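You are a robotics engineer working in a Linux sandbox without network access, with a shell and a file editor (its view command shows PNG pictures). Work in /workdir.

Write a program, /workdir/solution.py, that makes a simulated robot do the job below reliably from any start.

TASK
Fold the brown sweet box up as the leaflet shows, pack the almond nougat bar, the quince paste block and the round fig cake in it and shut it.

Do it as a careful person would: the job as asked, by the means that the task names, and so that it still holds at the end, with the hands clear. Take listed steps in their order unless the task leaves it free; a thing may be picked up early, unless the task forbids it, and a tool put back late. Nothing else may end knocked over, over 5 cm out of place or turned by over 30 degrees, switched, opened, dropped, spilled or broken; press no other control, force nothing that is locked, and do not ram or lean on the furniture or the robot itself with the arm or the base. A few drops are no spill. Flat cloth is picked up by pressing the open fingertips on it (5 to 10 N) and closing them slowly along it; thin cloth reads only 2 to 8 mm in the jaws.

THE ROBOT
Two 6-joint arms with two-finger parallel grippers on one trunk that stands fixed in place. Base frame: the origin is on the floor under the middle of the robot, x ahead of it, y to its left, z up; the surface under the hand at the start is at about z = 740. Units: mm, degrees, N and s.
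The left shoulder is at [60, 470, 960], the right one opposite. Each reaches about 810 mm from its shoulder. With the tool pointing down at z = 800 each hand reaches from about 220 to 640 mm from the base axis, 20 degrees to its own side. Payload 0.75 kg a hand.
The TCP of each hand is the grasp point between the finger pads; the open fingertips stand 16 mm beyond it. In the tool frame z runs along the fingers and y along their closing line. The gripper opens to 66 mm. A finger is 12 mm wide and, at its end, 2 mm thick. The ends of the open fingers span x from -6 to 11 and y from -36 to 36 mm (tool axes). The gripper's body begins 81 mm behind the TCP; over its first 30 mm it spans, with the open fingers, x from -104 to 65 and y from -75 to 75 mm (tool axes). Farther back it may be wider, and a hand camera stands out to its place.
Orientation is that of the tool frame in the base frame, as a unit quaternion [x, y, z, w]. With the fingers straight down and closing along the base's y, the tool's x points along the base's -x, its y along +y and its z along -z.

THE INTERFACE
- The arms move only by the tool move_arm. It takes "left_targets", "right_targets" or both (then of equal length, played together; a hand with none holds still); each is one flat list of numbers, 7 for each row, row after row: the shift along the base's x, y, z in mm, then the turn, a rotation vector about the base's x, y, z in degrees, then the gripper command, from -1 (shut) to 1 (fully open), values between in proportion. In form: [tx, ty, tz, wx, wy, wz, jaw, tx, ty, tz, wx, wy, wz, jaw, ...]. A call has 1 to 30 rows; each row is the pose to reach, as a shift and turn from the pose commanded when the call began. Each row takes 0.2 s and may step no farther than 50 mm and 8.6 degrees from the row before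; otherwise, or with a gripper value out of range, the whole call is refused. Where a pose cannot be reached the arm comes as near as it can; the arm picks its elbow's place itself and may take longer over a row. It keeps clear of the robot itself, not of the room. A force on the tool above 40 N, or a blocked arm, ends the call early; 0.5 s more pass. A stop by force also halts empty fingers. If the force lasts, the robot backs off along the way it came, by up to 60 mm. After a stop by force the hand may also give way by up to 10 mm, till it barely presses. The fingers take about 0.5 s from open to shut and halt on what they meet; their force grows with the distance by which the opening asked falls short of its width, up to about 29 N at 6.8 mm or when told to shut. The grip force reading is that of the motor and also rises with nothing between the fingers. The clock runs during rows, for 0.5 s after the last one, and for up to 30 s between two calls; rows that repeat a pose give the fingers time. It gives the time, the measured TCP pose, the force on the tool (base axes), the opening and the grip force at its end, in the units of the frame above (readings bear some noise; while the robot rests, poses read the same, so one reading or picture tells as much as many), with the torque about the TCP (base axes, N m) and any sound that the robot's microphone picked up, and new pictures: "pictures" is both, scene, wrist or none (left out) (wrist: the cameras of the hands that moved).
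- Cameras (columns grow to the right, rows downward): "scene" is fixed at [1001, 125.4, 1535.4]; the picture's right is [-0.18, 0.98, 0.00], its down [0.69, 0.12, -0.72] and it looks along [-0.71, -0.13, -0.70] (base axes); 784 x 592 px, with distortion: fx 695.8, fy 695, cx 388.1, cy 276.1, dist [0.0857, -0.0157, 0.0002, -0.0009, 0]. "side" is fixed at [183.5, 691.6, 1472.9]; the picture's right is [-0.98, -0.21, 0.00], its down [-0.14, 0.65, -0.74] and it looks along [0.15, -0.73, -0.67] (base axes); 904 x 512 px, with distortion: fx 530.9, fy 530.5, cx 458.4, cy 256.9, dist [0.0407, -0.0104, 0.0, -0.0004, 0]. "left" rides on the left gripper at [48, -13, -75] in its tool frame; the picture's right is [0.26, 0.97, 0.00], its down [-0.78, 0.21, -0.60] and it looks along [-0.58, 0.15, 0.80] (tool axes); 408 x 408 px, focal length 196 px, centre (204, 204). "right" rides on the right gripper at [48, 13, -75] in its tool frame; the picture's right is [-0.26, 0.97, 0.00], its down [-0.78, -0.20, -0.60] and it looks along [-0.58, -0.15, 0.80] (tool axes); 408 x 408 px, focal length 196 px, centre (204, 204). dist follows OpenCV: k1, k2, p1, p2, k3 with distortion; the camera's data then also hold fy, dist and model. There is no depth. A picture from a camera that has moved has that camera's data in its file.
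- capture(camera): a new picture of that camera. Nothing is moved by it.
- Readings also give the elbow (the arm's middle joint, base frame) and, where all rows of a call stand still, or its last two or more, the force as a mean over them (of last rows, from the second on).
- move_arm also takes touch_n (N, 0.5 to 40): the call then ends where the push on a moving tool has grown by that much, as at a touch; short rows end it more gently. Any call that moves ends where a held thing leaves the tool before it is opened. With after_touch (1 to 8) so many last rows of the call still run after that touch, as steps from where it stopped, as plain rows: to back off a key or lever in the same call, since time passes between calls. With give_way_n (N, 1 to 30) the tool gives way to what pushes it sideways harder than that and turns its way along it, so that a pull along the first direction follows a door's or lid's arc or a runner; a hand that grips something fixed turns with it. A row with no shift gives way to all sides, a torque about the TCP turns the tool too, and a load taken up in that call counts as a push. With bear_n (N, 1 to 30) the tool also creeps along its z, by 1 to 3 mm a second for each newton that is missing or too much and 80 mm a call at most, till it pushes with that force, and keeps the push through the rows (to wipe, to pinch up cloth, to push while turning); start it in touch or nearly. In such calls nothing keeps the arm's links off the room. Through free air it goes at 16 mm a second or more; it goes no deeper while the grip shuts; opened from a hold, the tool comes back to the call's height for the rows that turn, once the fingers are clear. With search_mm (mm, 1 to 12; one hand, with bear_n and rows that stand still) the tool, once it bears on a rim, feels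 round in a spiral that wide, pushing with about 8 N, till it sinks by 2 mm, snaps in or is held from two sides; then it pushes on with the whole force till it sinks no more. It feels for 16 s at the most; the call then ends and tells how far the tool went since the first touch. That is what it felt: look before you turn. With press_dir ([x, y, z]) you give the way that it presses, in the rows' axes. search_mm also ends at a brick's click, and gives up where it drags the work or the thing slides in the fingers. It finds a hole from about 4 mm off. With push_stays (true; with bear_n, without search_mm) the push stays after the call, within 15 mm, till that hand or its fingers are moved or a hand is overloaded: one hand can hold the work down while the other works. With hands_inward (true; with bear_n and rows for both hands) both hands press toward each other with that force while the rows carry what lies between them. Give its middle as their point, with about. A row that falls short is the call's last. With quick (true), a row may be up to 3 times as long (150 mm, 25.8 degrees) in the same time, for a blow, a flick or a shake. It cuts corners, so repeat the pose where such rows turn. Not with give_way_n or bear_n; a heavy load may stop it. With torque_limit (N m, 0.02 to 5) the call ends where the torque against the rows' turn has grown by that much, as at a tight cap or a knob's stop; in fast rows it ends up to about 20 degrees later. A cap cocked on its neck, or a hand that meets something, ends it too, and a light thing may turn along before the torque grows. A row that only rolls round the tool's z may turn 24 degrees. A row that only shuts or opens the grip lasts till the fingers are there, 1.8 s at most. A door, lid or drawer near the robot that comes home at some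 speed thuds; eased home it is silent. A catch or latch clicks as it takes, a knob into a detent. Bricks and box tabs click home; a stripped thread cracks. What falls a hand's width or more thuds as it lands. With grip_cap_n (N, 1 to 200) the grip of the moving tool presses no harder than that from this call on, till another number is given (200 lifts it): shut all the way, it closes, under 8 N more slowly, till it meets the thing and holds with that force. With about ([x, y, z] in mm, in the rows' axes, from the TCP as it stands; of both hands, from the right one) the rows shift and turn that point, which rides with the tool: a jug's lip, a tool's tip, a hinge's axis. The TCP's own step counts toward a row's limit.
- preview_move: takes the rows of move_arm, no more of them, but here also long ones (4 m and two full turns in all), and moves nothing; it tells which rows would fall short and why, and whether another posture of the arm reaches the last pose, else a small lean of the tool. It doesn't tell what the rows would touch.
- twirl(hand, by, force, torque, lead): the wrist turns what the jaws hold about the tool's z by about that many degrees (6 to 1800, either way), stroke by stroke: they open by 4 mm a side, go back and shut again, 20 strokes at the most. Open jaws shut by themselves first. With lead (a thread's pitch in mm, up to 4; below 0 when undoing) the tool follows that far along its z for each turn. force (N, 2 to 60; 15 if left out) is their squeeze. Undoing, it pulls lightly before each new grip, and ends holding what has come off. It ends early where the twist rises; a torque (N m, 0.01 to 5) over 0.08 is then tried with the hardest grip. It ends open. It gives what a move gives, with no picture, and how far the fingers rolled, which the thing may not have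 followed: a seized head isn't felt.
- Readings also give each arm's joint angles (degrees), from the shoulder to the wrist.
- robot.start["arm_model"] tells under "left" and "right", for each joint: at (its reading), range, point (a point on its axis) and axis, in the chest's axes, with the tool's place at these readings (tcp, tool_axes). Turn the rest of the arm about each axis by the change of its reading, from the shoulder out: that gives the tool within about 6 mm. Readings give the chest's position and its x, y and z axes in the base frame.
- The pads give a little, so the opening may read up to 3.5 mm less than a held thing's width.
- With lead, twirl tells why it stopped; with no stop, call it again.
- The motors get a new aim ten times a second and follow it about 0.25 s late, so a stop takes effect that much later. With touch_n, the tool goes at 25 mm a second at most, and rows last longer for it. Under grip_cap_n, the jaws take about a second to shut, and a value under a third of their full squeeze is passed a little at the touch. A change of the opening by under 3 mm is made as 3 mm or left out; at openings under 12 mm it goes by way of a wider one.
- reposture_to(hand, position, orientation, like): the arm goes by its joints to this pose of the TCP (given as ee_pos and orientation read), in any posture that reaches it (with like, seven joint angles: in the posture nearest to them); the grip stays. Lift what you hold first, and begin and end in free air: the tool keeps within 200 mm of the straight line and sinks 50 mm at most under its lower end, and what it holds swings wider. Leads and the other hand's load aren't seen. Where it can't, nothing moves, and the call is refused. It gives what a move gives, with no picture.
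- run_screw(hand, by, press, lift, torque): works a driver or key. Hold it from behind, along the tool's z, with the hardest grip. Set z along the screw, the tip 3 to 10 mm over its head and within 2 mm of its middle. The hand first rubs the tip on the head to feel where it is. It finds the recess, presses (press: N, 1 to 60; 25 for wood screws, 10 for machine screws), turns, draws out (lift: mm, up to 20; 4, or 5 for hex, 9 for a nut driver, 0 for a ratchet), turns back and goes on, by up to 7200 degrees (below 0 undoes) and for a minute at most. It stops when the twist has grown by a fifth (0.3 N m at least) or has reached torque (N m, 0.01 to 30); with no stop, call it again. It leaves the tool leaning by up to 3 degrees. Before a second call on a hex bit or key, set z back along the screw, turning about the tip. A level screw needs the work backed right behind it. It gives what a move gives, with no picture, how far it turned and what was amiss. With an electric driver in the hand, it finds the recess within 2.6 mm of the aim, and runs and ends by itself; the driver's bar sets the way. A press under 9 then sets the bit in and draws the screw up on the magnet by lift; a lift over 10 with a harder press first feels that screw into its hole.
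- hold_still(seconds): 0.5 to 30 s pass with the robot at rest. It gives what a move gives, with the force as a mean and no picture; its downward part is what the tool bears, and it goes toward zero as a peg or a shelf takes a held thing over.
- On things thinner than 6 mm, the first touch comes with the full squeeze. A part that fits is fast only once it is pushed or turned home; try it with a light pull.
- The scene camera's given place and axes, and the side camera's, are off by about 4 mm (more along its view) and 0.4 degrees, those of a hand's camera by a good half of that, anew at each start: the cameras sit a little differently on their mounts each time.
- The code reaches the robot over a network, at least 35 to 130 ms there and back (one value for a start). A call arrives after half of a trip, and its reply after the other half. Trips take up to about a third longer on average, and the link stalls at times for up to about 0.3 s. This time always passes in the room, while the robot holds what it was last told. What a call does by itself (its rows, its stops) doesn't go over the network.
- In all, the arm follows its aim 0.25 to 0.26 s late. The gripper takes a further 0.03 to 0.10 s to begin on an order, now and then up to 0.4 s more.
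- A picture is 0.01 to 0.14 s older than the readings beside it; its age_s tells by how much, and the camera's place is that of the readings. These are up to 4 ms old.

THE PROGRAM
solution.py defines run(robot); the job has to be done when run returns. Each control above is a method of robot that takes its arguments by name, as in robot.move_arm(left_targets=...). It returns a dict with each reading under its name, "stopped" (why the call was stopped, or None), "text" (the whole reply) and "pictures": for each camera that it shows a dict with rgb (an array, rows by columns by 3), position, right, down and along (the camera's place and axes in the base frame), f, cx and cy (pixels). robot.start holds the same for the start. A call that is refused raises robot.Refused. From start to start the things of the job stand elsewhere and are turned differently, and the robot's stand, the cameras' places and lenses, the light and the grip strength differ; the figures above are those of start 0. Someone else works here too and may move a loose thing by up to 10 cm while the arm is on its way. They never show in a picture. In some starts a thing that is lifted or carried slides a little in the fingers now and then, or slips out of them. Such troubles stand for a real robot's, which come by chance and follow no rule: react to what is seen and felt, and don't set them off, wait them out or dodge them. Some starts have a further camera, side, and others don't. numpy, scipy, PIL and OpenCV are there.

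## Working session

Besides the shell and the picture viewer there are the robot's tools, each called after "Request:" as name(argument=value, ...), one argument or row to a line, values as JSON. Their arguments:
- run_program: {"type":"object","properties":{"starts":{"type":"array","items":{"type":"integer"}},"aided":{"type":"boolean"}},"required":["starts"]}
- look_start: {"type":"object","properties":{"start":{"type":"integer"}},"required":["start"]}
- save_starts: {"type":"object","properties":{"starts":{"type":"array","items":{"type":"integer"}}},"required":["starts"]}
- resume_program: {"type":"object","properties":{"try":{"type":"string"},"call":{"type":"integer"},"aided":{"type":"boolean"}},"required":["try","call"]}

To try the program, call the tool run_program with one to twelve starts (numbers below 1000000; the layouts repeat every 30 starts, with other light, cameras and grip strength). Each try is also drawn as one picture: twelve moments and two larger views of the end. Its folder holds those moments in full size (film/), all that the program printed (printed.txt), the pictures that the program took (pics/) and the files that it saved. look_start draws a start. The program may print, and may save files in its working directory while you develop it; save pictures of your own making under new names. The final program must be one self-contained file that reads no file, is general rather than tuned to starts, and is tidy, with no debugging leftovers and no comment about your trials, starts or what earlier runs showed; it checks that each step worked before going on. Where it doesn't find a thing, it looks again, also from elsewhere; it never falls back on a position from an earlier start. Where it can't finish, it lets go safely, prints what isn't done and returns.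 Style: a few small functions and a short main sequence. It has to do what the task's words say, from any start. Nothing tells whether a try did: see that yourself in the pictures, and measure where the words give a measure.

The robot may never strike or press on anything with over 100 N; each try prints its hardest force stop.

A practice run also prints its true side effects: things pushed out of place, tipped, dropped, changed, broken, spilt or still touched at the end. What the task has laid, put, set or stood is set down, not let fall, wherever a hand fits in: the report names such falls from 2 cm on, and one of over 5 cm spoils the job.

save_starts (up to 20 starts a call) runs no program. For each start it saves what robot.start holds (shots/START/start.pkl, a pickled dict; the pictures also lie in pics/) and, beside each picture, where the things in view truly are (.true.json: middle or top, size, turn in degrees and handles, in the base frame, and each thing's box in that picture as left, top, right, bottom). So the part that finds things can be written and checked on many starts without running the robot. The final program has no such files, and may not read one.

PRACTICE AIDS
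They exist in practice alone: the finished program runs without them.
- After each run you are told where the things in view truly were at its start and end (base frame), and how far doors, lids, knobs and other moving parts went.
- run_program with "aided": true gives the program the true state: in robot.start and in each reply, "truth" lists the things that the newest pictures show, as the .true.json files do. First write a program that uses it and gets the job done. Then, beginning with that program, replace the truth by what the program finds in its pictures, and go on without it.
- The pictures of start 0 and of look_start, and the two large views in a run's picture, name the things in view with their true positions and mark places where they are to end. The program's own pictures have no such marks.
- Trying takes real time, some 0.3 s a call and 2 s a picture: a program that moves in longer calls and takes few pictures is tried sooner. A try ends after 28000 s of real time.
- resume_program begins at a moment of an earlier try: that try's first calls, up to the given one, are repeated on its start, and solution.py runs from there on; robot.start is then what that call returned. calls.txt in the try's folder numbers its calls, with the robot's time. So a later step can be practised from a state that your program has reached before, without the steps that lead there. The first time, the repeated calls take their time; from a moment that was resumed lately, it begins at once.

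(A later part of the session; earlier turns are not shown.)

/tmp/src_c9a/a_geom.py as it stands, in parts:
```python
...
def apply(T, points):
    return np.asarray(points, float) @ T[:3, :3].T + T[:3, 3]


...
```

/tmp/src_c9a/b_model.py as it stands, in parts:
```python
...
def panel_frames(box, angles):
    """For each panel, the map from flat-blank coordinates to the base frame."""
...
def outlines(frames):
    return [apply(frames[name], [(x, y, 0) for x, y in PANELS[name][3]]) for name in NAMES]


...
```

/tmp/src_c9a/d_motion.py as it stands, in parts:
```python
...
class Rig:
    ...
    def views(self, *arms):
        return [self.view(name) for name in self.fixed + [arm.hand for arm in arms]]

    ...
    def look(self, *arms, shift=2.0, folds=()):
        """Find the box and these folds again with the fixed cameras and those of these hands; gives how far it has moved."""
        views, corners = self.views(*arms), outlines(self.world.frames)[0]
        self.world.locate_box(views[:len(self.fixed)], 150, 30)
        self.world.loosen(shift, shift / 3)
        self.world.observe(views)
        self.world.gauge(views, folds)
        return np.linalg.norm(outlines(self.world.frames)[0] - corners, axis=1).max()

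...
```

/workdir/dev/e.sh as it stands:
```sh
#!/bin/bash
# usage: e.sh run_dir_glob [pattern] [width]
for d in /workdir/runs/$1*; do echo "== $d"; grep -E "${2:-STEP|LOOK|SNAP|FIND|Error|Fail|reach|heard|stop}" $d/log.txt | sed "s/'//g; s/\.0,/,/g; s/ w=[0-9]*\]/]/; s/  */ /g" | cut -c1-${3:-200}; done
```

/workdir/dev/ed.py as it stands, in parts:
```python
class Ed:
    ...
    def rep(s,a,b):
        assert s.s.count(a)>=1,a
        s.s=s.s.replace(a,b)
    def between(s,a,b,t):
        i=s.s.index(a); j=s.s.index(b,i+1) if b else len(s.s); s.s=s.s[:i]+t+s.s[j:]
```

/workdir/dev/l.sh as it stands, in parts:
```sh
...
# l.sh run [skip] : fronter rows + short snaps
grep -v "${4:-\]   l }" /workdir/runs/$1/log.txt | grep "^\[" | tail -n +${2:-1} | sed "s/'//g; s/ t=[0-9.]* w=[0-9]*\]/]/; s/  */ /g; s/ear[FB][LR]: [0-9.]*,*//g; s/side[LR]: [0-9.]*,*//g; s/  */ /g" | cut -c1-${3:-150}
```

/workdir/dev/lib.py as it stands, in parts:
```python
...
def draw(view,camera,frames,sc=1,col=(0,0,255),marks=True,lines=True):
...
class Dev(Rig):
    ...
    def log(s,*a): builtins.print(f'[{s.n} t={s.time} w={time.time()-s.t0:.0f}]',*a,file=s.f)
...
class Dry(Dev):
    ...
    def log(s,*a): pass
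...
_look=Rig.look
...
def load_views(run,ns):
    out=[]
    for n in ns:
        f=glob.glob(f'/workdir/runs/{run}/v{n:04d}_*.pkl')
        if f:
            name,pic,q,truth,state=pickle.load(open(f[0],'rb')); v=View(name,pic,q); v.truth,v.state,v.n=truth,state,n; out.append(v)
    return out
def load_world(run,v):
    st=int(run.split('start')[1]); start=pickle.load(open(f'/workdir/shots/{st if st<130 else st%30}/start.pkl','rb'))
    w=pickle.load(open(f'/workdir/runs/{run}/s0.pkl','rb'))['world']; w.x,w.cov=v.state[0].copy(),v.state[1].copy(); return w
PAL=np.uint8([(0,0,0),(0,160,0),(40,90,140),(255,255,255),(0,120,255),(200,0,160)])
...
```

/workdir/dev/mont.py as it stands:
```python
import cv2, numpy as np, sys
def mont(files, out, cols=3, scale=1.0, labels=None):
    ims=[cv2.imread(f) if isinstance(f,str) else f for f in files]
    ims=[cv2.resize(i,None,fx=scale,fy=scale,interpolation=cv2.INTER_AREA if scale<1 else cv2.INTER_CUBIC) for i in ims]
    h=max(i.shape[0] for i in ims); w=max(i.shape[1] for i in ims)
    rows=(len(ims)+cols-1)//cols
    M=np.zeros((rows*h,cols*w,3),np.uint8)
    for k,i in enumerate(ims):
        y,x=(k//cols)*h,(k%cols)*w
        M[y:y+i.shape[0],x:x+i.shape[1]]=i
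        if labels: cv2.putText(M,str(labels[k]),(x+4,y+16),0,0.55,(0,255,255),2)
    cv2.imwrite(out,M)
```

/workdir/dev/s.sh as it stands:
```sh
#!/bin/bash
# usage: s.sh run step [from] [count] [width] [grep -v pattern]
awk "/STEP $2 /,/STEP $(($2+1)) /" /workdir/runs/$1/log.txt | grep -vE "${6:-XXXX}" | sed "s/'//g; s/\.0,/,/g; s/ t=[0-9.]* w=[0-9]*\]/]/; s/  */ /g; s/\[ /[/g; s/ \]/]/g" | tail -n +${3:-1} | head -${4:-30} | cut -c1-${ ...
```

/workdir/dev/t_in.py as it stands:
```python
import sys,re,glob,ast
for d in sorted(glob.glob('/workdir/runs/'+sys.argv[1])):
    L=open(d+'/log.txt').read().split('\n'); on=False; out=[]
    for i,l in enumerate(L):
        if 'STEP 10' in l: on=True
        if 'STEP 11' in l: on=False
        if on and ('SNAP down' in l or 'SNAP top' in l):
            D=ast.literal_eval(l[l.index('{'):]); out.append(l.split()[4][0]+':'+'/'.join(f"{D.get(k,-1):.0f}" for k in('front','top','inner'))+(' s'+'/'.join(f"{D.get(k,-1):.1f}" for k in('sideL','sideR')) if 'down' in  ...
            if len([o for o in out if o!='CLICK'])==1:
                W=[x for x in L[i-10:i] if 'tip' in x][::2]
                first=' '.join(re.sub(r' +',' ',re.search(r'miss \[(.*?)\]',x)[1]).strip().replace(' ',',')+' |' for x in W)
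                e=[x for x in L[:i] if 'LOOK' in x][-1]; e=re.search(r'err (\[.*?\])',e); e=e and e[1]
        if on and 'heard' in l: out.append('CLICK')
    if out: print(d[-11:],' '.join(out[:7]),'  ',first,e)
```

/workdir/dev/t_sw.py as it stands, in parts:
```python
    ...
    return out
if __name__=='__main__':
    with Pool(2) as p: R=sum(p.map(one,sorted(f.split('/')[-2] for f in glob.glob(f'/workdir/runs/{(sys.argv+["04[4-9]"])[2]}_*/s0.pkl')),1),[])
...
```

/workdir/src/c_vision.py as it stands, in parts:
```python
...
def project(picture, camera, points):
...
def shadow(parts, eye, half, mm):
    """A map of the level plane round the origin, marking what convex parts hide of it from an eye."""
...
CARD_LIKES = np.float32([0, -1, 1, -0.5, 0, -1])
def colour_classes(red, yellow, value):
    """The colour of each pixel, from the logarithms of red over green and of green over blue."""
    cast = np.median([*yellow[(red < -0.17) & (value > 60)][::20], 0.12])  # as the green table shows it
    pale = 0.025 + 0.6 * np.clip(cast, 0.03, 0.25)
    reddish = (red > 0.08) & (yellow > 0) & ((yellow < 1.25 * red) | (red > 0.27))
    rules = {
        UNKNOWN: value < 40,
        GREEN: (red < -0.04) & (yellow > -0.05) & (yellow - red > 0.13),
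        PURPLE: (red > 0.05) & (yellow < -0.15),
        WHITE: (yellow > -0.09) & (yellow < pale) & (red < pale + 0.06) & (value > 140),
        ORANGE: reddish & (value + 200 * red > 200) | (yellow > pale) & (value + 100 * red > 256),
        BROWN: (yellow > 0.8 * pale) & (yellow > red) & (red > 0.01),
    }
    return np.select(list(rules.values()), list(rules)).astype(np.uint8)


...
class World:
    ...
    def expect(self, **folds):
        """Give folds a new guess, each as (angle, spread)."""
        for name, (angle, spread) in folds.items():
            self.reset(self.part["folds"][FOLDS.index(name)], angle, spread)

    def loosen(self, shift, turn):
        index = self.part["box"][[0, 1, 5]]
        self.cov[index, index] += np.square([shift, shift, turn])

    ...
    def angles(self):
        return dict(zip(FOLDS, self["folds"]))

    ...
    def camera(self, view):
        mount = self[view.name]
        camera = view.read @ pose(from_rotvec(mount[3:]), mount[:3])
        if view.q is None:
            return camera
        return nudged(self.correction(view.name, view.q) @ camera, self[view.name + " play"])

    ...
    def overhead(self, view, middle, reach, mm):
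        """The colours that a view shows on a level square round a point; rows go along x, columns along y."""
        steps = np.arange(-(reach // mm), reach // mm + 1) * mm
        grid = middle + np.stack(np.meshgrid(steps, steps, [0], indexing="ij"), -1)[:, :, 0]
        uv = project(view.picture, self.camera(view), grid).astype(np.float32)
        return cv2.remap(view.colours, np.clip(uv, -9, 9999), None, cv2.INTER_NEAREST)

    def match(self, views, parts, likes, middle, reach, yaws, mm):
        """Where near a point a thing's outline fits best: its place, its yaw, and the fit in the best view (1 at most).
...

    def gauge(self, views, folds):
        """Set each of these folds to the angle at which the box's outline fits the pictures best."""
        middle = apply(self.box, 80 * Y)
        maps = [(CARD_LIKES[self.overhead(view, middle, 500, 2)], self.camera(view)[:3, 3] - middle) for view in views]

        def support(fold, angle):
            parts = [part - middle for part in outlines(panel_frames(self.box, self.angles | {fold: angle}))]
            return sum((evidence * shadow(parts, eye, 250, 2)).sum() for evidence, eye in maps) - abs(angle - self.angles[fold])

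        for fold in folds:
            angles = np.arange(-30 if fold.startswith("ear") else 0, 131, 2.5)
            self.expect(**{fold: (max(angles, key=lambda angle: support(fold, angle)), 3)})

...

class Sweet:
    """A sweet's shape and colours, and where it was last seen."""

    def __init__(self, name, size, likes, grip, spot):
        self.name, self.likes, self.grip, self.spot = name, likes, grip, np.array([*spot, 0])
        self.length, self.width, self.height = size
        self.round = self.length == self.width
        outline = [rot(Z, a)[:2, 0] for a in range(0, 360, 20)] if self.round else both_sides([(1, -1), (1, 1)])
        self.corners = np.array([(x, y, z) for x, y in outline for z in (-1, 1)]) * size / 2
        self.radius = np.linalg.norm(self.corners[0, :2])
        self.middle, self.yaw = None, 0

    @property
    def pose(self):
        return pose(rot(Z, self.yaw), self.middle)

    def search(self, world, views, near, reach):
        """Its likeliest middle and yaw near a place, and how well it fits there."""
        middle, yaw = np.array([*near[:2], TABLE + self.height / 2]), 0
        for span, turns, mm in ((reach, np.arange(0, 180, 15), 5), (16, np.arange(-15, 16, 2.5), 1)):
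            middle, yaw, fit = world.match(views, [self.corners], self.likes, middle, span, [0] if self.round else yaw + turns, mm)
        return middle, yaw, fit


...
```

```bash
cd /workdir; bash dev/e.sh 057_ "Failed|Error|Refused" 130 | sed 's/Failed While//; s/ t=[0-9.]*//; s#/workdir/runs/##'; python dev/t_in.py '057_*' | sed 's/ s[0-9.]*\/[0-9.]*//g; s/   .*|//' | cut -c1-150
```

```text
== 057_start111
[411]  shutting the lid: the box has moved.
[431]  shutting the lid: stopped in row 9 (left hand): the arm was blocked (hand on something outside); the co
[443]  shutting the lid: the box has moved.
[481]  shutting the lid: the lid fold stands at 0 degrees.
== 057_start34
[214]  rolling in the inner wall: the tabs did not click.
[222]  rolling in the inner wall: the right hand has no way to [508. 171. 770.].
[230]  rolling in the inner wall: the right hand has no way to [531. 222. 770.].
[238]  rolling in the inner wall: the right hand has no way to [531. 221. 770.].
== 057_start38
[245]  rolling in the inner wall: the tabs did not click.
== 057_start39
[241]  rolling in the inner wall: the tabs did not click.
== 057_start47
[230]  rolling in the inner wall: the tabs did not click.
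== 057_start49
[61]  setting the round fig cake aside: stopped in row 12 (left hand): the held thing left the tool; the comman
== 057_start52
[219]  rolling in the inner wall: the tabs did not click.
[270]  rolling in the inner wall: the tabs did not click.
[321]  rolling in the inner wall: the tabs did not click.
[329]  rolling in the inner wall: the right hand has no way to [462. 203. 770.].
== 057_start53
[69]  finding the sweets: the quince paste block is not to be seen.
[263]  rolling in the inner wall: the tabs did not click.
[314]  rolling in the inner wall: the tabs did not click.
[337]  rolling in the inner wall: stopped in row 18 (right hand): the held thing left the tool; the commanded 
[388]  rolling in the inner wall: the tabs did not click.
== 057_start55
[93]  raising the far side wall: the blank does not slide.
== 057_start80
[234]  rolling in the inner wall: the tabs did not click.
57_start111 d:90/70/105 t:90/70/105 t:90/70/106 t:90/70/106 CLICK t:90/83/98 [2.  5.4 0.2]
057_start34 d:90/63/116 t:90/66/114 t:90/68/112 t:90/68/112 t:90/64/116 [-2.1  5.2  0.3]
057_start38 d:89/71/102 t:89/71/103 t:89/71/103 t:90/71/104 t:90/71/104 d:90/70/107 t:90/70/107 [-5.   1.8 -0.4]
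057_start39 d:89/73/100 t:89/73/100 t:89/72/101 t:89/72/101 t:89/72/101 d:90/78/102 CLICK [-0.2 -1.   0. ]
057_start47 d:90/70/105 t:90/70/106 t:90/70/107 t:90/70/107 t:90/70/108 d:90/69/109 CLICK [-3.4 -0.9 -0.5]
057_start49 d:90/70/109 t:90/70/109 t:90/69/109 CLICK t:90/83/97 [ 1.8  1.9 -0.3]
057_start52 d:89/73/98 t:89/73/99 t:89/72/100 t:89/72/100 t:89/72/101 d:90/70/104 t:90/70/105 [-1.3 -0.6 -0.5]
057_start53 d:90/70/105 t:90/70/106 t:90/70/106 t:90/70/106 t:90/70/107 d:90/70/104 t:90/70/104 [-0.9 -0.4 -0.2]
057_start55 d:90/69/109 CLICK t:90/80/100 [-0.5 -3.7 -0.6]
057_start80 d:90/70/107 t:90/70/108 t:90/70/108 t:90/70/108 t:90/70/109 d:90/69/109 CLICK [-2.3 -0.5 -0.4]
```

```bash
cd /workdir && bash dev/s.sh 057_start34 10 1 200 190 "XXX" | grep -B8 -A26 -m1 "Failed" | sed "s/ear[FB][LR]: [0-9.]*,*//g; s/side[LR]: [0-9.]*,*//g; s/  */ /g" | cut -c1-170; for s in 52 53 38 39 47 80; do echo == $s;  bash dev/s.sh 057_start$s 10 1 400 190 "XXX" | grep -E "SNAP failed" | cut -c1-50 | tr '\n' ' '; done
```

```text
[208] l 6 tip [-68.4 -88.7 64.5] miss [1.6 1.3 -3.5] w 0.0 17.2 F [1.2 -3. -1.2] q5 26 
[209] l 20 tip [-69.7 -88.6 54.6] miss [0.3 1.4 -0.4] w 0.0 17.6 F [-1.8 1.2 23.6] q5 25 
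[211] SNAP top [409, 6, 745.0] 1.0 2 {inner: 115.8, front: 90.3, top: 64, }
[212] l 6 tip [-70.1 -88.9 60.1] miss [-0.1 1.1 -7.9] w 0.0 17.5 F [0.6 -2.4 -6.2] q5 25 
[213] r 4 tip [3.8 -87.7 21.8] miss [3.8 5.3 11.8] w 40.6 0.7 F [-1.7 -2. 0.7] q5 88 
[213] l 4 tip [-69.6 -90.6 65.7] miss [0.4 -0.6 -2.3] w 0.0 16.8 F [-1.7 0.1 -3.7] q5 27
[214] l 27 tip [-38.1 378.9 172.6] miss [0.1 0.5 0.] w 66.1 0.1 F [3.7 -1.1 -1.2] q5 27 
[214] r 27 tip [-81.4 -380.3 171.8] miss [-0.2 0. -0.7] w 65.8 0.1 F [2.2 1.1 -0.5] q5 65
[214] Failed While rolling in the inner wall: the tabs did not click.
[215] SNAP failed [527, 199, 742.0] -24.0 0 { inner: 67.6, top: 39.8, front: 50.8, }
[216] l 3 tip [-38.2 378.9 172.5] miss [-0.1 0. -0.] w 66.1 0.1 F [-0.1 -0.8 1.] q5 62 
[217] l 3 tip [-38.2 378.9 172.5] miss [-0.1 0. -0.] w 66.1 0.1 F [0.4 -0.3 1.5] q5 62 
[218] r 3 tip [-81.4 -380.3 171.9] miss [-0. 0. 0.1] w 65.8 0.1 F [2.1 0.4 -0.3] q5 66 
[219] r 3 tip [-81.4 -380.3 171.9] miss [-0. 0. 0.1] w 65.8 0.1 F [1.5 0.4 -0.3] q5 66 
[222] LOOK box [499. 152.2 -24.2] err [-28. -46.7 0.2] front=105/50.8 top=49/39.8 inner=59/67.6 earBR=77/84.6 earFL=78/88.0
[222] Failed While rolling in the inner wall: the right hand has no way to [508. 171. 770.].
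[223] SNAP failed [527, 199, 742.0] -24.0 0 { inner: 67.6, top: 39.8, front: 50.8, }
[224] l 3 tip [-247.3 146.4 169.7] miss [0.2 -0.7 0.3] w 66.1 0.0 F [1.6 -0.8 0.6] q5 63 
[225] l 3 tip [-247.3 146.4 169.7] miss [0.1 -0.7 0.3] w 66.1 0.1 F [0.7 0.3 -0.4] q5 63 
[226] r 3 tip [70.6 -549.7 166.8] miss [0. -0.8 -0.5] w 65.8 0.0 F [-2.4 -0.8 0.2] q5 64 
[227] r 3 tip [70.6 -549.7 166.8] miss [0. -0.8 -0.5] w 65.8 0.1 F [-1.5 -1.2 0.6] q5 64 
[230] LOOK box [522.2 202.8 -24.2] err [-4.9 3.8 0.2] front=50/50.8 top=49/39.8 inner=59/67.6 earBR=77/84.6 earFL=78/88.0
[230] Failed While rolling in the inner wall: the right hand has no way to [531. 222. 770.].
[231] SNAP failed [527, 199, 742.0] -24.0 0 { inner: 67.6, top: 39.8, front: 50.8, }
[232] l 3 tip [-246.9 91.4 169.6] miss [0.3 0.5 0.] w 66.1 0.1 F [0.2 -0.5 0.7] q5 63 
[233] l 3 tip [-246.9 91.4 169.6] miss [0.3 0.5 0.] w 66.1 0.0 F [0.6 0.1 -0.3] q5 63 
[234] r 3 tip [70.2 -604.2 166.6] miss [-0.3 0.3 0.1] w 65.8 0.1 F [0.5 0.9 -1.3] q5 63 
[235] r 3 tip [70.2 -604.2 166.6] miss [-0.3 0.3 0.1] w 65.8 0.1 F [0.2 0.2 -0.9] q5 63 
[238] LOOK box [522.4 202.5 -24.1] err [-4.7 3.6 0.3] front=50/50.8 top=46/39.8 inner=56/67.6 earBR=77/84.6 earFL=78/88.0
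[238] Failed While rolling in the inner wall: the right hand has no way to [531. 221. 770.].
[239] SNAP failed [527, 199, 742.0] -24.0 0 { inner: 67.6, top: 39.8, front: 50.8, }
[240] l 3 tip [-249.9 91.8 169.] miss [-0.5 -0.1 0.3] w 66.1 0.0 F [-1.1 0.3 -0.6] q5 64 
[241] l 3 tip [-249.9 91.8 169.] miss [-0.5 -0.1 0.3] w 66.1 0.1 F [-1.6 0.1 -1.1] q5 64 
[242] r 3 tip [69.1 -604.1 167.9] miss [0.2 0.3 1.3] w 65.8 0.3 F [-1.6 0.3 -1.5] q5 63 
[243] r 3 tip [69.1 -604.1 167.9] miss [0.2 0.3 1.3] w 65.8 0.2 F [-1. -0.5 -0.5] q5 63 
== 52
[220] SNAP failed [395, 2, 742.0] 3.0 0 {top: 52.6 [271] SNAP failed [508, 287, 742.0] -29.0 0 {sideL [322] SNAP failed [512, 296, 742.0] -30.0 0 {sideL [330] SNAP failed [512, 296, 742.0] -30.0 0 {sideL == 53
[264] SNAP failed [400, 5, 742.0] 4.0 0 {top: 69.8 [315] SNAP failed [401, 3, 742.0] 6.0 0 {earFL: 89 [338] SNAP failed [401, 3, 741.0] 5.0 0 {inner: 84 [389] SNAP failed [439, 13, 742.0] -15.0 0 {top: 5 == 38
[246] SNAP failed [401, 3, 742.0] 3.0 0 {top: 52.6 == 39
[242] SNAP failed [401, -5, 742.0] 177.0 0 {top: 5 == 47
[231] SNAP failed [400, 7, 742.0] 3.0 0 {top: 52.7 == 80
[235] SNAP failed [401, 3, 742.0] 4.0 0 {wingL: 1. 
```

```bash
cd /workdir && bash dev/s.sh 057_start111 18 1 100 170 "\]   [lr] " | tail -7;  bash dev/s.sh 057_start111 19 1 16 230 "\]   [lr] "; echo; bash dev/s.sh 057_start55 5 1 12 150 "\]   [lr] "; bash dev/s.sh 057_start53 1 1 22 150 "\]   [lr] "
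```

```text
[389] LOOK box [366.1 -4. 1.4] err [9.8 31.9 2.2] flap=109/66.5 earBL=84/67.4
[392] FIND nougat [right] [517.6 -443.4] 165.0 0.85 err [4.6 4.6 0. 750. 0.]
[394] FIND nougat [right] [516.6 -442.4] 165.0 0.78 err [3.6 5.6 0. 750. 0.]
[400] LOOK box [367. -3.5 1.5] err [10.6 32.4 2.3] flap=109/66.5 earBL=84/67.4
[406] FIND nougat [right] [398. 0.3] 92.5 0.74 err [2. 5.3 1.5 753. 0.]
[406] MARK s18 call 406
[406] STEP 19 shutting the lid
[406] STEP 19 shutting the lid
[411] LOOK box [358.9 -31.6 -0.1] err [2.3 4.4 0.8] flap=109/66.5
[411] Failed While shutting the lid: the box has moved.
[412] SNAP failed [357, -36, 741.0] -1.0 0 {top: 82.1, front: 89.5, inner: 97.1, earFR: 89.6, flap: 66.5, earFL: 89.6, sideR: 90.8, sideL: 89.6, lid: -1.3, wingL: 93.3, wingR: 93.5}
[419] LOOK box [358.6 -30.4 -0.3] err [2.1 5.5 0.5] flap=109/66.5 earBL=84/67.5
[423] LOOK box [358.7 -33.4 -0.2] err [2. 2.6 0.7] flap=109/66.5
[430] LOOK box [364.6 32.6 -3.2] err [5. 89.8 0.7] back=98/12.2 lid=24/90.0 earBL=84/71.0
[431] Failed While shutting the lid: stopped in row 9 (left hand): the arm was blocked (hand on something outside); the commanded pose is now the measured one.
[432] SNAP failed [372, -4, 741.0] -8.0 0 {front: 89.6, inner: 98.1, top: 81.1, lid: 89.7, earFR: 89.6, wingR: 93.4, earFL: 89.9, back: 13.1, earBR: 85.5, earBL: 72.9, wingL: 90.5}
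[439] LOOK box [370.8 28.6 -1.9] err [-0.4 31.6 5.5] back=32/10.8 lid=25/44.3 flap=109/69.1 earBL=84/74.0
[443] LOOK box [393.9 7.4 0.3] err [22.4 10.5 7.8] lid=23/44.3 flap=109/69.1
[443] Failed While shutting the lid: the box has moved.
[444] SNAP failed [371, -3, 741.0] -7.0 0 {top: 81, front: 89.5, inner: 98.1, earFR: 89.6, earFL: 89.9, sideR: 90.8, sideL: 88.6, flap: 69.1, lid: 44.3, wingL: 90.5, earBR: 85.5}
[451] LOOK box [395.7 7. -1.1] err [24.5 10. 6.3] back=30/10.8 lid=25/44.3 flap=109/69.1 earBL=84/74.0
[455] LOOK box [392. 5.6 -0.4] err [20.5 8.7 7.1] lid=25/44.3 flap=109/69.1
[462] LOOK box [379.7 59.6 -12.4] err [3.8 74.9 -9.] back=92/17.3 lid=24/87.9 earBL=84/76.4

[67] STEP 5 raising the far side wall
[73] LOOK box [392.9 -130.6 13.9] err [-1.4 -3.8 -0.3] 
[78] LOOK box [380.7 -125.1 8.4] err [-1.8 -3.8 -0.3] 
[83] LOOK box [375.2 -121.9 6.3] err [-1.9 -3.5 -0.3] 
[88] LOOK box [372.9 -121. 5.5] err [-1.7 -3.6 -0.3] 
[93] LOOK box [369.8 -119.7 4.5] err [-1.5 -3.6 -0.3] 
[93] Failed While raising the far side wall: the blank does not slide.
[94] SNAP failed [371, -116, 742.0] 5.0 0 {}
[101] LOOK box [369.7 -119.5 4.5] err [-1.8 -3.1 -0.1] 
[106] LOOK box [366.1 -117.9 3.2] err [-1.5 -3.1 -0.3] 
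[111] LOOK box [363.2 -115.5 2.4] err [-1.4 -3.3 -0.3] 
[114] LOOK box [363.3 -115.6 2.4] err [-1.3 -3.4 -0.3] 
[39] STEP 1 finding the sweets
[52] FIND fig 9 [546. 403.] 0 0.81 err [0. -3. 0. 751. 0.]
[52] FIND paste 9 [616. -400.] 132.5 0.57 err [-2. -3. -0.5 751. 0.]
[56] FIND paste [scene, left, right] [616. -397.] 135.0 0.63 err [-2. 0. 2. 751. 0.]
[60] FIND paste [scene, left, right] [615. -400.] 132.5 0.59 err [-3. -3. -0.5 751. 0.]
[64] FIND paste [scene, left, right] [617. -399.] 132.5 0.6 err [-1. -2. -0.5 751. 0.]
[69] FIND paste [scene, left, right] [1041. -625.] 105.0 0.33 err [423. -228. -28. 751. 0.]
[69] Failed While finding the sweets: the quince paste block is not to be seen.
[70] SNAP failed [438, -31, 741.0] 22.0 0 {}
[77] LOOK box [438. -33.2 22.3] err [0.1 -2.1 -0.1] 
[90] FIND fig 9 [546. 403.] 0 0.81 err [0. -3. 0. 751. 0.]
[90] FIND paste 9 [616. -399.] 132.5 0.76 err [-2. -2. -0.5 751. 0.]
[90] FIND nougat 9 [489. -359.] 107.5 0.9 err [0. -2. -0.5 750. 0.]
[90] MARK s1 call 90
[90] STEP 2 setting the round fig cake aside
```

```bash
cd /workdir && awk '/STEP 14 /,/STEP 18 /' runs/057_start111/log.txt | grep -E "LOOK|STEP" | sed 's/ t=[0-9.]* w=[0-9]*\]/]/; s/  */ /g' | cut -c1-130; cat > /tmp/v2.py <<'E'
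import sys; sys.path.insert(0,'/workdir/dev')
from lib import *
ims=[];lab=[]
for run,ns in (('057_start111',(389,400)),):
  for v in load_views(run,ns):
    w=load_world(run,v); im=draw(v,w.camera(v),w.frames,sc=1,marks=False)
    c=project(v.picture,v.read,apply(w.box,[0,80,20])); d=np.linalg.norm(v.read[:3,3]-w.box[:3,3]); k=408/(660*v.picture['f']/d); M=np.array([[k,0,204-k*c[0]],[0,k,204-k*c[1]]])
    ims+=[cv2.warpAffine(im,M,(408,408),flags=cv2.INTER_CUBIC),cv2.warpAffine(PAL[v.colours],M,(408,408),flags=0)]; lab+=[str(v.n)]*2
for v in load_views('057_start53',(59,60)):
    if v.name=='right': ims+=[v.picture['rgb'][:,:,::-1].copy(),PAL[v.colours]]; lab+=[str(v.n)]*2
for v in load_views('057_start53',(58,)):
    w=load_world('057_start53',v); c=project(v.picture,v.read,np.array([616,-400,751.])); k=4; M=np.array([[k,0,204-k*c[0]],[0,k,204-k*c[1]]])
    ims+=[cv2.warpAffine(v.picture['rgb'][:,:,::-1],M,(408,408),flags=cv2.INTER_CUBIC),cv2.warpAffine(PAL[v.colours],M,(408,408),flags=0)]; lab+=[str(v.n)]*2
mont(ims,'/workdir/m1.png',4,1,lab)
E
python /tmp/v2.py
```

```text
[325] STEP 14 folding the flap
[335] LOOK box [ 394.5 -208.1 -13.2] err [-3.9 33.5 -2.6] flap=110/69.4
[335] STEP 15 bringing the box between the hands
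[341] LOOK box [385.7 28.8 1.4] err [ 1.1 58.3 0.6] flap=110/67.0
[346] LOOK box [367.3 -19.1 0.1] err [ 2.3 37.9 0.3] flap=111/66.5
[351] LOOK box [365.3 -3.5 0.1] err [ 2.4 35.5 0.1] flap=110/66.5
[351] STEP 16 packing the round fig cake
[353] LOOK box [364.7 -3.6 0.6] err [ 1.7 35.5 0.6] flap=109/66.5
[363] LOOK box [364.2 -4.8 0.3] err [ 1.2 34.3 0.3] 
[369] STEP 17 packing the quince paste block
[371] LOOK box [364. -4.7 0.9] err [ 7.6 31.2 1.7] flap=109/66.5 earBL=84/67.3
[381] LOOK box [364.8 -4.1 1.1] err [ 8.5 31.8 1.9] flap=109/66.5 earBL=84/67.3
[387] STEP 18 packing the almond nougat bar
```

View /workdir/m1.png

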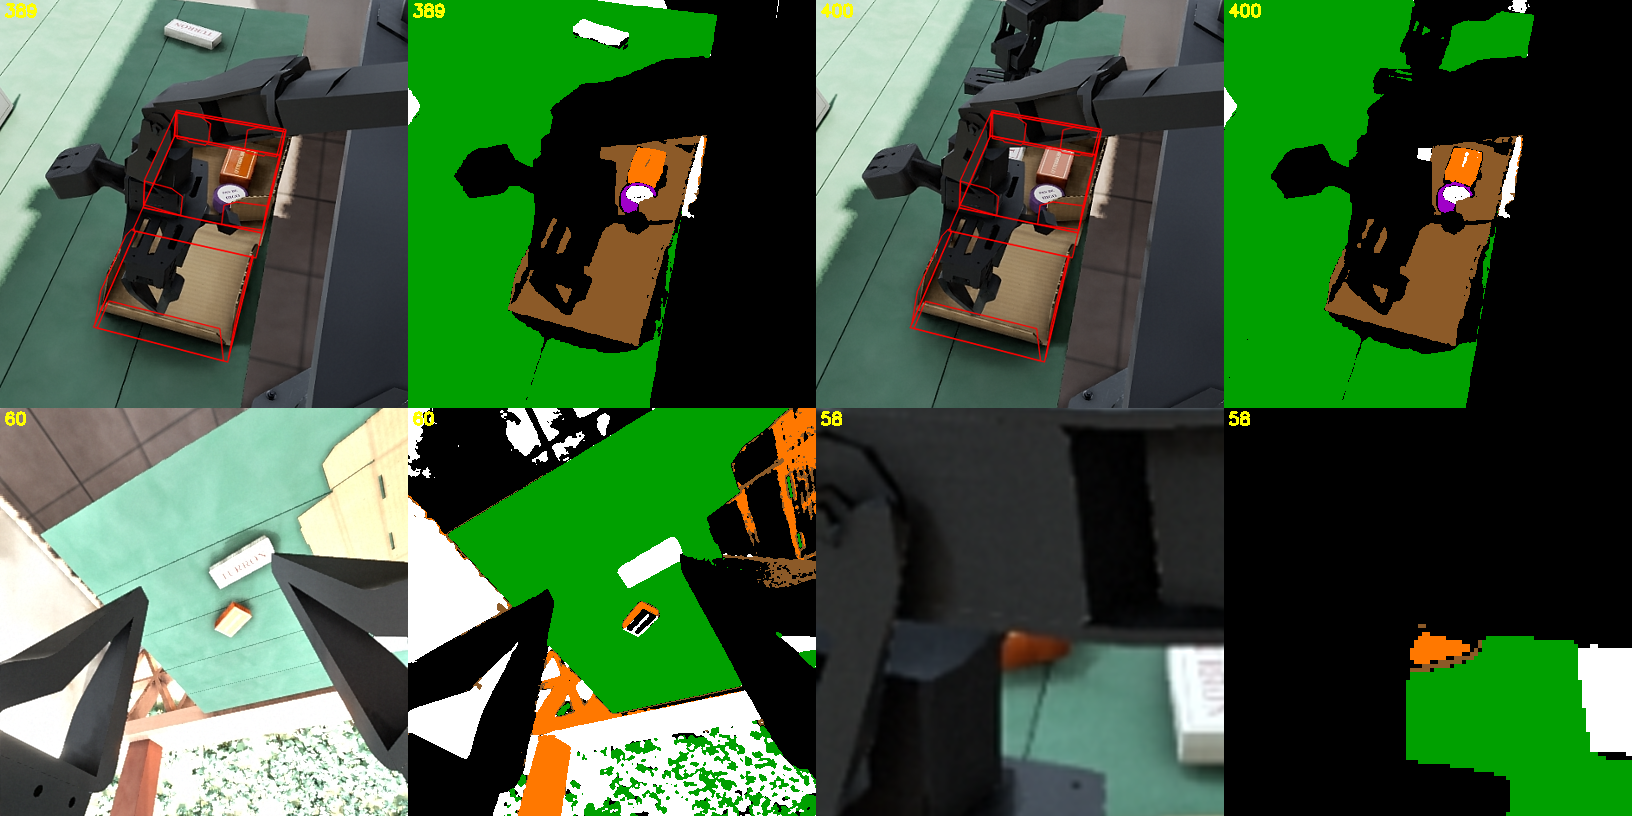

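```bash
cd /workdir; awk '/STEP 13 /,/STEP 15 /' runs/057_start111/log.txt | grep -E "LOOK" | sed 's/ t=[0-9.]* w=[0-9]*\]/]/; s/  */ /g' | cut -c1-100 | tail -3; cat > dev/t_look.py <<'E'
"""t_look.py runglob every : replays looks without the side camera, plain and with the box's prior displaced"""
import sys; sys.path.insert(0,'/workdir/dev')
import lib
from lib import *
import re
cv2.setNumThreads(1)
def cases(pat,every):
    k=0
    for d in sorted(glob.glob('/workdir/runs/'+pat)):
        step=0
        for l in open(d+'/log.txt'):
            if 'STEP' in l: step=int(l.split('STEP')[1].split()[0])
            m=re.match(r'\[(\d+) .*LOOK box \[(.*?)\] err \[(.*?)\]',l)
            if m and step>0:
                k+=1; e=np.array(m[3].split(),float)
                if k%every==0 or np.abs(e[:2]).max()>12: yield d.split('/')[-1],int(m[1]),step,np.array(m[2].split(),float)-e
def one(c):
    run,n,step,ref=c; V=[]
    for k in range(n,n-4,-1):
        V=load_views(run,[k])+V
        if V[0].name=='scene': break
    out=[]; rng=np.random.default_rng(n); a=rng.uniform(0,6.28); r=rng.uniform(25,100); da=rng.uniform(-10,10)
    for side in (1,0):
      for disp in (0,1):
        sub=[v for v in V if side or v.name!='side']
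        if side and all(v.name!='side' for v in V): out.append(np.nan); continue
        g=Rig.__new__(Rig); g.world=w=load_world(run,V[0]); g.fixed=[v.name for v in sub if v.q is None]; g.views=lambda *a:sub
        w.x[w.part['box'][[0,1,5]]]+=disp*np.array([r*np.cos(a),r*np.sin(a),da])
        lib._look(g,shift=10 if len(V)-len([v for v in V if v.q is None])==2 else 3)
        e=(w['box'][[0,1,5]]-ref+180)%360-180; out.append(np.linalg.norm(e*[1,1,2.5]))
    return run,n,step,len([v for v in V if v.q is not None]),out
if __name__=='__main__':
    from multiprocessing import Pool
    t=time.time(); R=Pool(2).map(one,list(cases(sys.argv[1],int(sys.argv[2]))),4); E=np.array([r[-1] for r in R]); W=np.array([r[3] for r in R])
    print(len(R),'looks',round(time.time()-t),'s; columns: side plain, side displaced, noside plain, noside displaced')
    for k in range(3): print('wrists',k,'n',(~np.isnan(E[W==k])).sum(0),'bad',(E[W==k]>12).sum(0))
    print('bad plain:',[(r[0][1:].replace('_start','/'),r[1],r[2],r[3],*[int(np.nan_to_num(x)) for x in r[4][::2]]) for r in R if np.nanmax(r[4][::2])>12])
    pickle.dump(R,open('/tmp/t_look.pkl','wb'))
E
OMP_NUM_THREADS=1 OPENBLAS_NUM_THREADS=1 timeout 570 python dev/t_look.py '05[67]_*' 5
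```

```text
[315] LOOK box [ 401.4 -236.1 -9.9] err [1.2 5.3 0. ] 
[325] LOOK box [ 400.5 -236.3 -10.3] err [2. 5.2 0.3] wingL=90/93.4
[335] LOOK box [ 394.5 -208.1 -13.2] err [-3.9 33.5 -2.6] flap=110/69.4
175 looks 79 s; columns: side plain, side displaced, noside plain, noside displaced
wrists 0 n [23 23 59 59] bad [ 0  2 14 18]
wrists 1 n [30 30 67 67] bad [0 0 3 5]
wrists 2 n [20 20 49 49] bad [0 1 5 7]
bad plain: [('57/111', 335, 14, 1, 0, 34), ('57/111', 341, 15, 2, 0, 58), ('57/111', 346, 15, 2, 0, 38), ('57/111', 351, 15, 2, 0, 35), ('57/111', 353, 16, 0, 0, 35), ('57/111', 363, 16, 0, 0, 32), ('57/111', 371, 17, 0, 0, 32), ('57/111', 381, 17, 0, 0, 33), ('57/111', 389, 18, 0, 0, 34), ('57/111', 400, 18, 0, 0, 34), ('57/111', 430, 19, 0, 0, 89), ('57/111', 439, 19, 0, 0, 38), ('57/111', 443, 19, 2, 0, 22), ('57/111', 451, 19, 0, 0, 31), ('57/111', 462, 19, 0, 0, 78), ('57/111', 481, 19, 2, 0, 97), ('57/34', 222, 10, 0, 0, 56), ('57/52', 278, 10, 0, 0, 158), ('57/52', 281, 10, 1, 0, 157), ('57/52', 284, 10, 0, 0, 154), ('57/52', 291, 10, 1, 0, 153), ('57/52', 329, 10, 0, 0, 126)]
```

```bash
cd /workdir && cat > /tmp/ed4.py <<'E'
import sys; sys.path.insert(0,'/workdir/dev')
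from ed import Ed
with Ed('src/c_vision.py') as e:
    e.between('    def gauge(self','class Sweet:','''    def judge(self, views):
        """A function that tells how many more cells of card than of table these views show within the outline of a box."""
        middle = apply(self.box, 80 * Y)
        maps = [(CARD_LIKES[self.overhead(view, middle, 600, 2)], self.camera(view)[:3, 3] - middle) for view in views]

        def support(box, angles):
            parts = [part - middle for part in outlines(panel_frames(box, angles))]
            return sum((evidence * shadow(parts, eye, 300, 2)).sum() for evidence, eye in maps)

        return support

    def gauge(self, views, folds):
        """Set each of these folds to the angle at which the box's outline fits the pictures best."""
        support = self.judge(views)
        for fold in folds:
            best = max(np.arange(-30 if fold.startswith("ear") else 0, 131, 2.5),
                       key=lambda angle: support(self.box, self.angles | {fold: angle}) - abs(angle - self.angles[fold]))
            self.expect(**{fold: (best, 3)})

    def locate_box(self, views, reach, turn):
        """Search round the box's last place, and move it as long as it fits clearly better elsewhere; gives the fit."""
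        parts = outlines(panel_frames(np.eye(4), self.angles))
        middle = (np.vstack(parts).max(0) + np.vstack(parts).min(0)) / 2 * Y
        for _ in range(3):
            was, heading, support = apply(self.box, middle), self["box"][5], self.judge(views)
            place, yaw, fit = self.match(views, [part - middle for part in parts], CARD_LIKES, was, reach,
                                         heading + np.arange(-turn, turn + 1, 3), 6)
            box = pose(rot(Z, yaw), place) @ pose(p=-middle)
            near = np.linalg.norm(place - was) < 10 and abs(yaw - heading) < 4
            if near or support(box, self.angles) < support(self.box, self.angles) + 1000:
                break
            self.x[self.part["box"][[0, 1, 5]]] = *box[:2, 3], yaw
            self.loosen(8, 2.5)
        return fit


''')
with Ed('src/d_motion.py') as e:
    e.rep("self.world.locate_box(views[:len(self.fixed)], 150, 30)","self.world.locate_box(views, 150, 30)")
E
python /tmp/ed4.py; OMP_NUM_THREADS=1 OPENBLAS_NUM_THREADS=1 timeout 570 python dev/t_look.py '05[67]_*' 5
```

```text
175 looks 108 s; columns: side plain, side displaced, noside plain, noside displaced
wrists 0 n [23 23 59 59] bad [ 0  1 10 12]
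wrists 1 n [30 30 67 67] bad [0 0 0 1]
wrists 2 n [20 20 49 49] bad [0 1 5 7]
bad plain: [('57/111', 341, 15, 2, 0, 35), ('57/111', 346, 15, 2, 0, 35), ('57/111', 351, 15, 2, 0, 35), ('57/111', 353, 16, 0, 0, 35), ('57/111', 363, 16, 0, 0, 32), ('57/111', 371, 17, 0, 0, 32), ('57/111', 381, 17, 0, 0, 33), ('57/111', 389, 18, 0, 0, 34), ('57/111', 400, 18, 0, 0, 34), ('57/111', 430, 19, 0, 0, 89), ('57/111', 439, 19, 0, 0, 38), ('57/111', 443, 19, 2, 0, 22), ('57/111', 451, 19, 0, 0, 31), ('57/111', 462, 19, 0, 0, 78), ('57/111', 481, 19, 2, 0, 57)]
```

```bash
cd /workdir && cat > /tmp/g.py <<'E'
import sys; sys.path.insert(0,'/workdir/dev')
from t_look import *
def one(c):
    run,n,step,ref=c; V=[]
    for k in range(n,n-4,-1):
        V=load_views(run,[k])+V
        if V[0].name=='scene': break
    out=[]; rng=np.random.default_rng(n); a=rng.uniform(0,6.28); r=rng.uniform(15,40)
    for disp in (0,1):
        sub=[v for v in V if v.name!='side']; w=load_world(run,V[0]); w.x[w.part['box'][[0,1]]]+=disp*np.array([r*np.cos(a),r*np.sin(a)])
        parts=outlines(panel_frames(np.eye(4),w.angles)); middle=(np.vstack(parts).max(0)+np.vstack(parts).min(0))/2*Y
        was,heading,support=apply(w.box,middle),w['box'][5],w.judge(sub)
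        place,yaw,fit=w.match(sub,[p-middle for p in parts],CARD_LIKES,was,150,heading+np.arange(-30,31,3),6); box=pose(rot(Z,yaw),place)@pose(p=-middle)
        er=lambda x:np.linalg.norm(((np.array(x)-ref+180)%360-180)*[1,1,2.5])
        out.append((run,n,len(sub)-1,disp,np.linalg.norm(place-was)<10 and abs(yaw-heading)<4,support(box,w.angles)-support(w.box,w.angles),er(w['box'][[0,1,5]]),er([*box[:2,3],yaw])))
    return out
from multiprocessing import Pool
R=sum(Pool(2).map(one,list(cases('05[167]_*',3)),4),[]); print(len(R))
far=[r for r in R if not r[4]]
print('false jumps gains',sorted([int(r[5]) for r in far if r[7]>12 and r[7]>r[6]+3])[::-1][:15])
for k in range(3):
  g=np.array([r[5] for r in far if r[7]<r[6]-5 and r[6]>14 and r[2]==k]); print(k,'true gains pct 1,5,10,25,50',len(g),np.percentile(g,[1,5,10,25,50]))
print([(r[1],r[2],bool(r[4]),int(r[5]),int(r[6]),int(r[7])) for r in R if '111' in r[0] and not r[3] and r[1]>330])
print('cand err pct',np.percentile([r[7] for r in R],[50,90,95,98]))
E
OMP_NUM_THREADS=1 OPENBLAS_NUM_THREADS=1 timeout 570 python /tmp/g.py
```

```text
908
false jumps gains [24055, 22758, 7209, 3690, 3230, 3213, 2975, 2714, 2474, 2018, 1586, 1338, 651, 637, 593]
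0 true gains pct 1,5,10,25,50 143 [ 595.1 1810.6 2021.  2664.5 4444. ]
1 true gains pct 1,5,10,25,50 187 [2020.5 2750.1 3239.6 4769.  6588. ]
2 true gains pct 1,5,10,25,50 118 [ 550.8 1654.2 2384.9 3933.4 6251. ]
[(335, 1, False, -2676, 5, 38), (341, 2, False, -3354, 37, 65), (346, 2, False, 4015, 57, 33), (351, 2, True, -2, 39, 39), (353, 0, True, 274, 35, 29), (363, 0, True, 318, 35, 29), (371, 0, True, 403, 32, 31), (381, 0, True, 2, 32, 32), (389, 0, True, -426, 33, 38), (400, 0, True, 206, 33, 32), (411, 2, False, 6943, 34, 5), (430, 0, False, 2474, 25, 89), (439, 0, False, -3351, 37, 175), (443, 2, False, -6711, 34, 39), (451, 0, False, 651, 31, 41), (455, 2, False, -3267, 30, 54), (462, 0, False, 3213, 27, 78), (481, 2, False, 7010, 102, 75)]
cand err pct [  4.9  16.5  38.9 109.3]
```

```bash
cd /workdir && cat dev/t_sw.py; python - <<'E'
import sys; sys.path.insert(0,'/workdir/dev')
from lib import *
v=load_views('057_start53',[60])[0]; im=v.picture['rgb']
print(im[212,220:246:2].tolist()); print(im[100,330:400:14].tolist(), im[152,215:270:12].tolist())
E
```

```text
"""replays sweet searches of saved runs"""
import os; os.environ['OMP_NUM_THREADS']=os.environ['OPENBLAS_NUM_THREADS']='1'
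import sys,re; sys.path.insert(0,'/workdir/dev')
from lib import *
from multiprocessing import Pool
cv2.setNumThreads(1)
S={s.name.split()[1]:s for s in Packer(type('R',(),{'world':0})).sweets}
def err(s,r,V):
    t=[v.truth[s.name] for v in V if s.name in v.truth]
    return (np.linalg.norm((r[0]-t[-1]['centre'])[:2]),0 if s.round else (r[1]-t[-1]['yaw']+90)%180-90) if t else (-1,0)
def one(run):
    L=open(f'/workdir/runs/{run}/log.txt').read(); out=[]
    if 'far' in sys.argv[1]:
        n=int(re.search(r'\[(\d+) .*FIND',L)[1]); V=[v for v in load_views(run,range(n-22,n+1))[-12:] if v.name!='side' or 'side' in sys.argv[1]]; w=load_world(run,V[-1])
        for k,s in S.items():
            t=time.time(); r=s.search(w,V,[450,0],720); out.append((run,'far',k,n,r[2],*err(s,r,V),time.time()-t))
            r=s.search(w,V,[480,-400*np.sign(r[0][1])],340); out.append((run,'none',k,n,r[2],0,0,0))
    else:
      for n,k in re.findall(r'\[(\d+) .*FIND (\w+) \[.(?:left|right).\]',L):
        V=load_views(run,[int(n)]); s=S[k]
        if s.name in V[0].truth:
            c=V[0].truth[s.name]['centre']; r=s.search(load_world(run,V[0]),V,np.array(c)+[20,-20,0],120); out.append((run,'box' if c[2]>752 else 'near',k,int(n),r[2],*err(s,r,V),0))
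    return out
if __name__=='__main__':
    with Pool(2) as p: R=sum(p.map(one,sorted(f.split('/')[-2] for f in glob.glob(f'/workdir/runs/{(sys.argv+["04[4-9]"])[2]}_*/s0.pkl')),1),[])
    for kind,k in sorted({r[1:3] for r in R}):
        A=[r for r in R if r[1:3]==(kind,k)]; a=np.array([r[4:] for r in A])
        print(kind,k,len(A),'fit',np.percentile(a[:,0]*100,[0,10,50,100]).round(),'err',np.abs(a[:,1:]).max(0),[(r[0][:3]+'_'+r[0][9:],r[3],round(100*r[4]),round(r[5]),round(r[6])) for r in A if (r[4]>.5 if kind=='none' else r[4]<.62 or r[5]>16 or abs(r[6])>7)])
[[182, 89, 45], [255, 226, 186], [255, 255, 233], [253, 253, 220], [254, 255, 204], [254, 254, 205], [252, 254, 220], [255, 255, 246], [254, 254, 235], [255, 255, 215], [255, 255, 208], [254, 254, 210], [255, 255, 233]]
[[255, 254, 204], [255, 255, 219], [255, 255, 207], [252, 252, 197], [255, 253, 197]] [[90, 127, 107], [232, 234, 222], [253, 253, 253], [255, 255, 252], [255, 255, 255]]
```

```bash
cd /workdir && (timeout 280 python dev/t_sw.py far '05[167]'; timeout 100 python dev/t_sw.py near '05[67]') | cut -c1-260; sed -i 's/(value + 100 \* red > 256)/(value + 100 * red > 251)/' src/c_vision.py; echo; (timeout 280 python dev/t_sw.py far '05[167]'; timeout 100 python dev/t_sw.py near '05[67]') | cut -c1-260
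```

```text
far fig 30 fit [74. 78. 82. 89.] err [7.1 0.  0.1] []
far nougat 30 fit [69. 84. 89. 93.] err [7.8 2.  0.6] []
far paste 30 fit [63. 76. 86. 93.] err [7.  3.5 0.5] []
none fig 30 fit [32. 37. 39. 44.] err [0. 0. 0.] []
none nougat 30 fit [29. 36. 52. 63.] err [0. 0. 0.] [('051_15', 66, 55, 0, 0), ('051_18', 66, 58, 0, 0), ('051_20', 66, 54, 0, 0), ('051_21', 66, 56, 0, 0), ('051_23', 66, 52, 0, 0), ('051_24', 66, 52, 0, 0), ('051_28', 66, 54, 0, 0), ('056_14', 66, 53, 0, 0),
none paste 30 fit [21. 22. 27. 53.] err [0. 0. 0.] [('051_20', 66, 53, 0, 0)]
box fig 15 fit [70. 72. 78. 82.] err [6.3 0.  0. ] []
box nougat 15 fit [57. 69. 79. 87.] err [7.3 1.5 0. ] [('056_50', 473, 57, 0, 1)]
box paste 15 fit [67. 72. 83. 92.] err [5.8 2.5 0. ] []
near fig 56 fit [72. 80. 83. 85.] err [7.6 0.  0. ] []
near nougat 63 fit [64. 75. 80. 86.] err [8.6 1.5 0. ] []
near paste 57 fit [56. 72. 89. 95.] err [11.4  2.5  0. ] [('056_50', 68, 58, 1, -1), ('056_50', 81, 56, 2, 0), ('056_50', 438, 61, 1, 0), ('056_50', 440, 60, 0, 0)]

far fig 30 fit [74. 78. 82. 89.] err [7.1 0.  0.1] []
far nougat 30 fit [69. 84. 89. 93.] err [7.8 2.  0.6] []
far paste 30 fit [64. 80. 87. 93.] err [7.  3.5 0.5] []
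none fig 30 fit [32. 37. 39. 44.] err [0. 0. 0.] []
none nougat 30 fit [29. 36. 52. 63.] err [0. 0. 0.] [('051_15', 66, 55, 0, 0), ('051_18', 66, 58, 0, 0), ('051_20', 66, 54, 0, 0), ('051_21', 66, 56, 0, 0), ('051_23', 66, 52, 0, 0), ('051_24', 66, 52, 0, 0), ('051_28', 66, 54, 0, 0), ('056_14', 66, 53, 0, 0),
none paste 30 fit [21. 22. 27. 53.] err [0. 0. 0.] [('051_20', 66, 53, 0, 0)]
box fig 15 fit [70. 72. 78. 82.] err [6.3 0.  0. ] []
box nougat 15 fit [57. 69. 79. 87.] err [7.3 1.5 0. ] [('056_50', 473, 57, 0, 1)]
box paste 15 fit [67. 73. 84. 92.] err [5.8 2.5 0. ] []
near fig 56 fit [72. 80. 83. 85.] err [7.6 0.  0. ] []
near nougat 63 fit [64. 75. 80. 86.] err [8.6 1.5 0. ] []
near paste 57 fit [60. 75. 90. 95.] err [11.4  2.5  0. ] [('056_50', 68, 60, 1, -1), ('056_50', 81, 60, 2, 0)]
```

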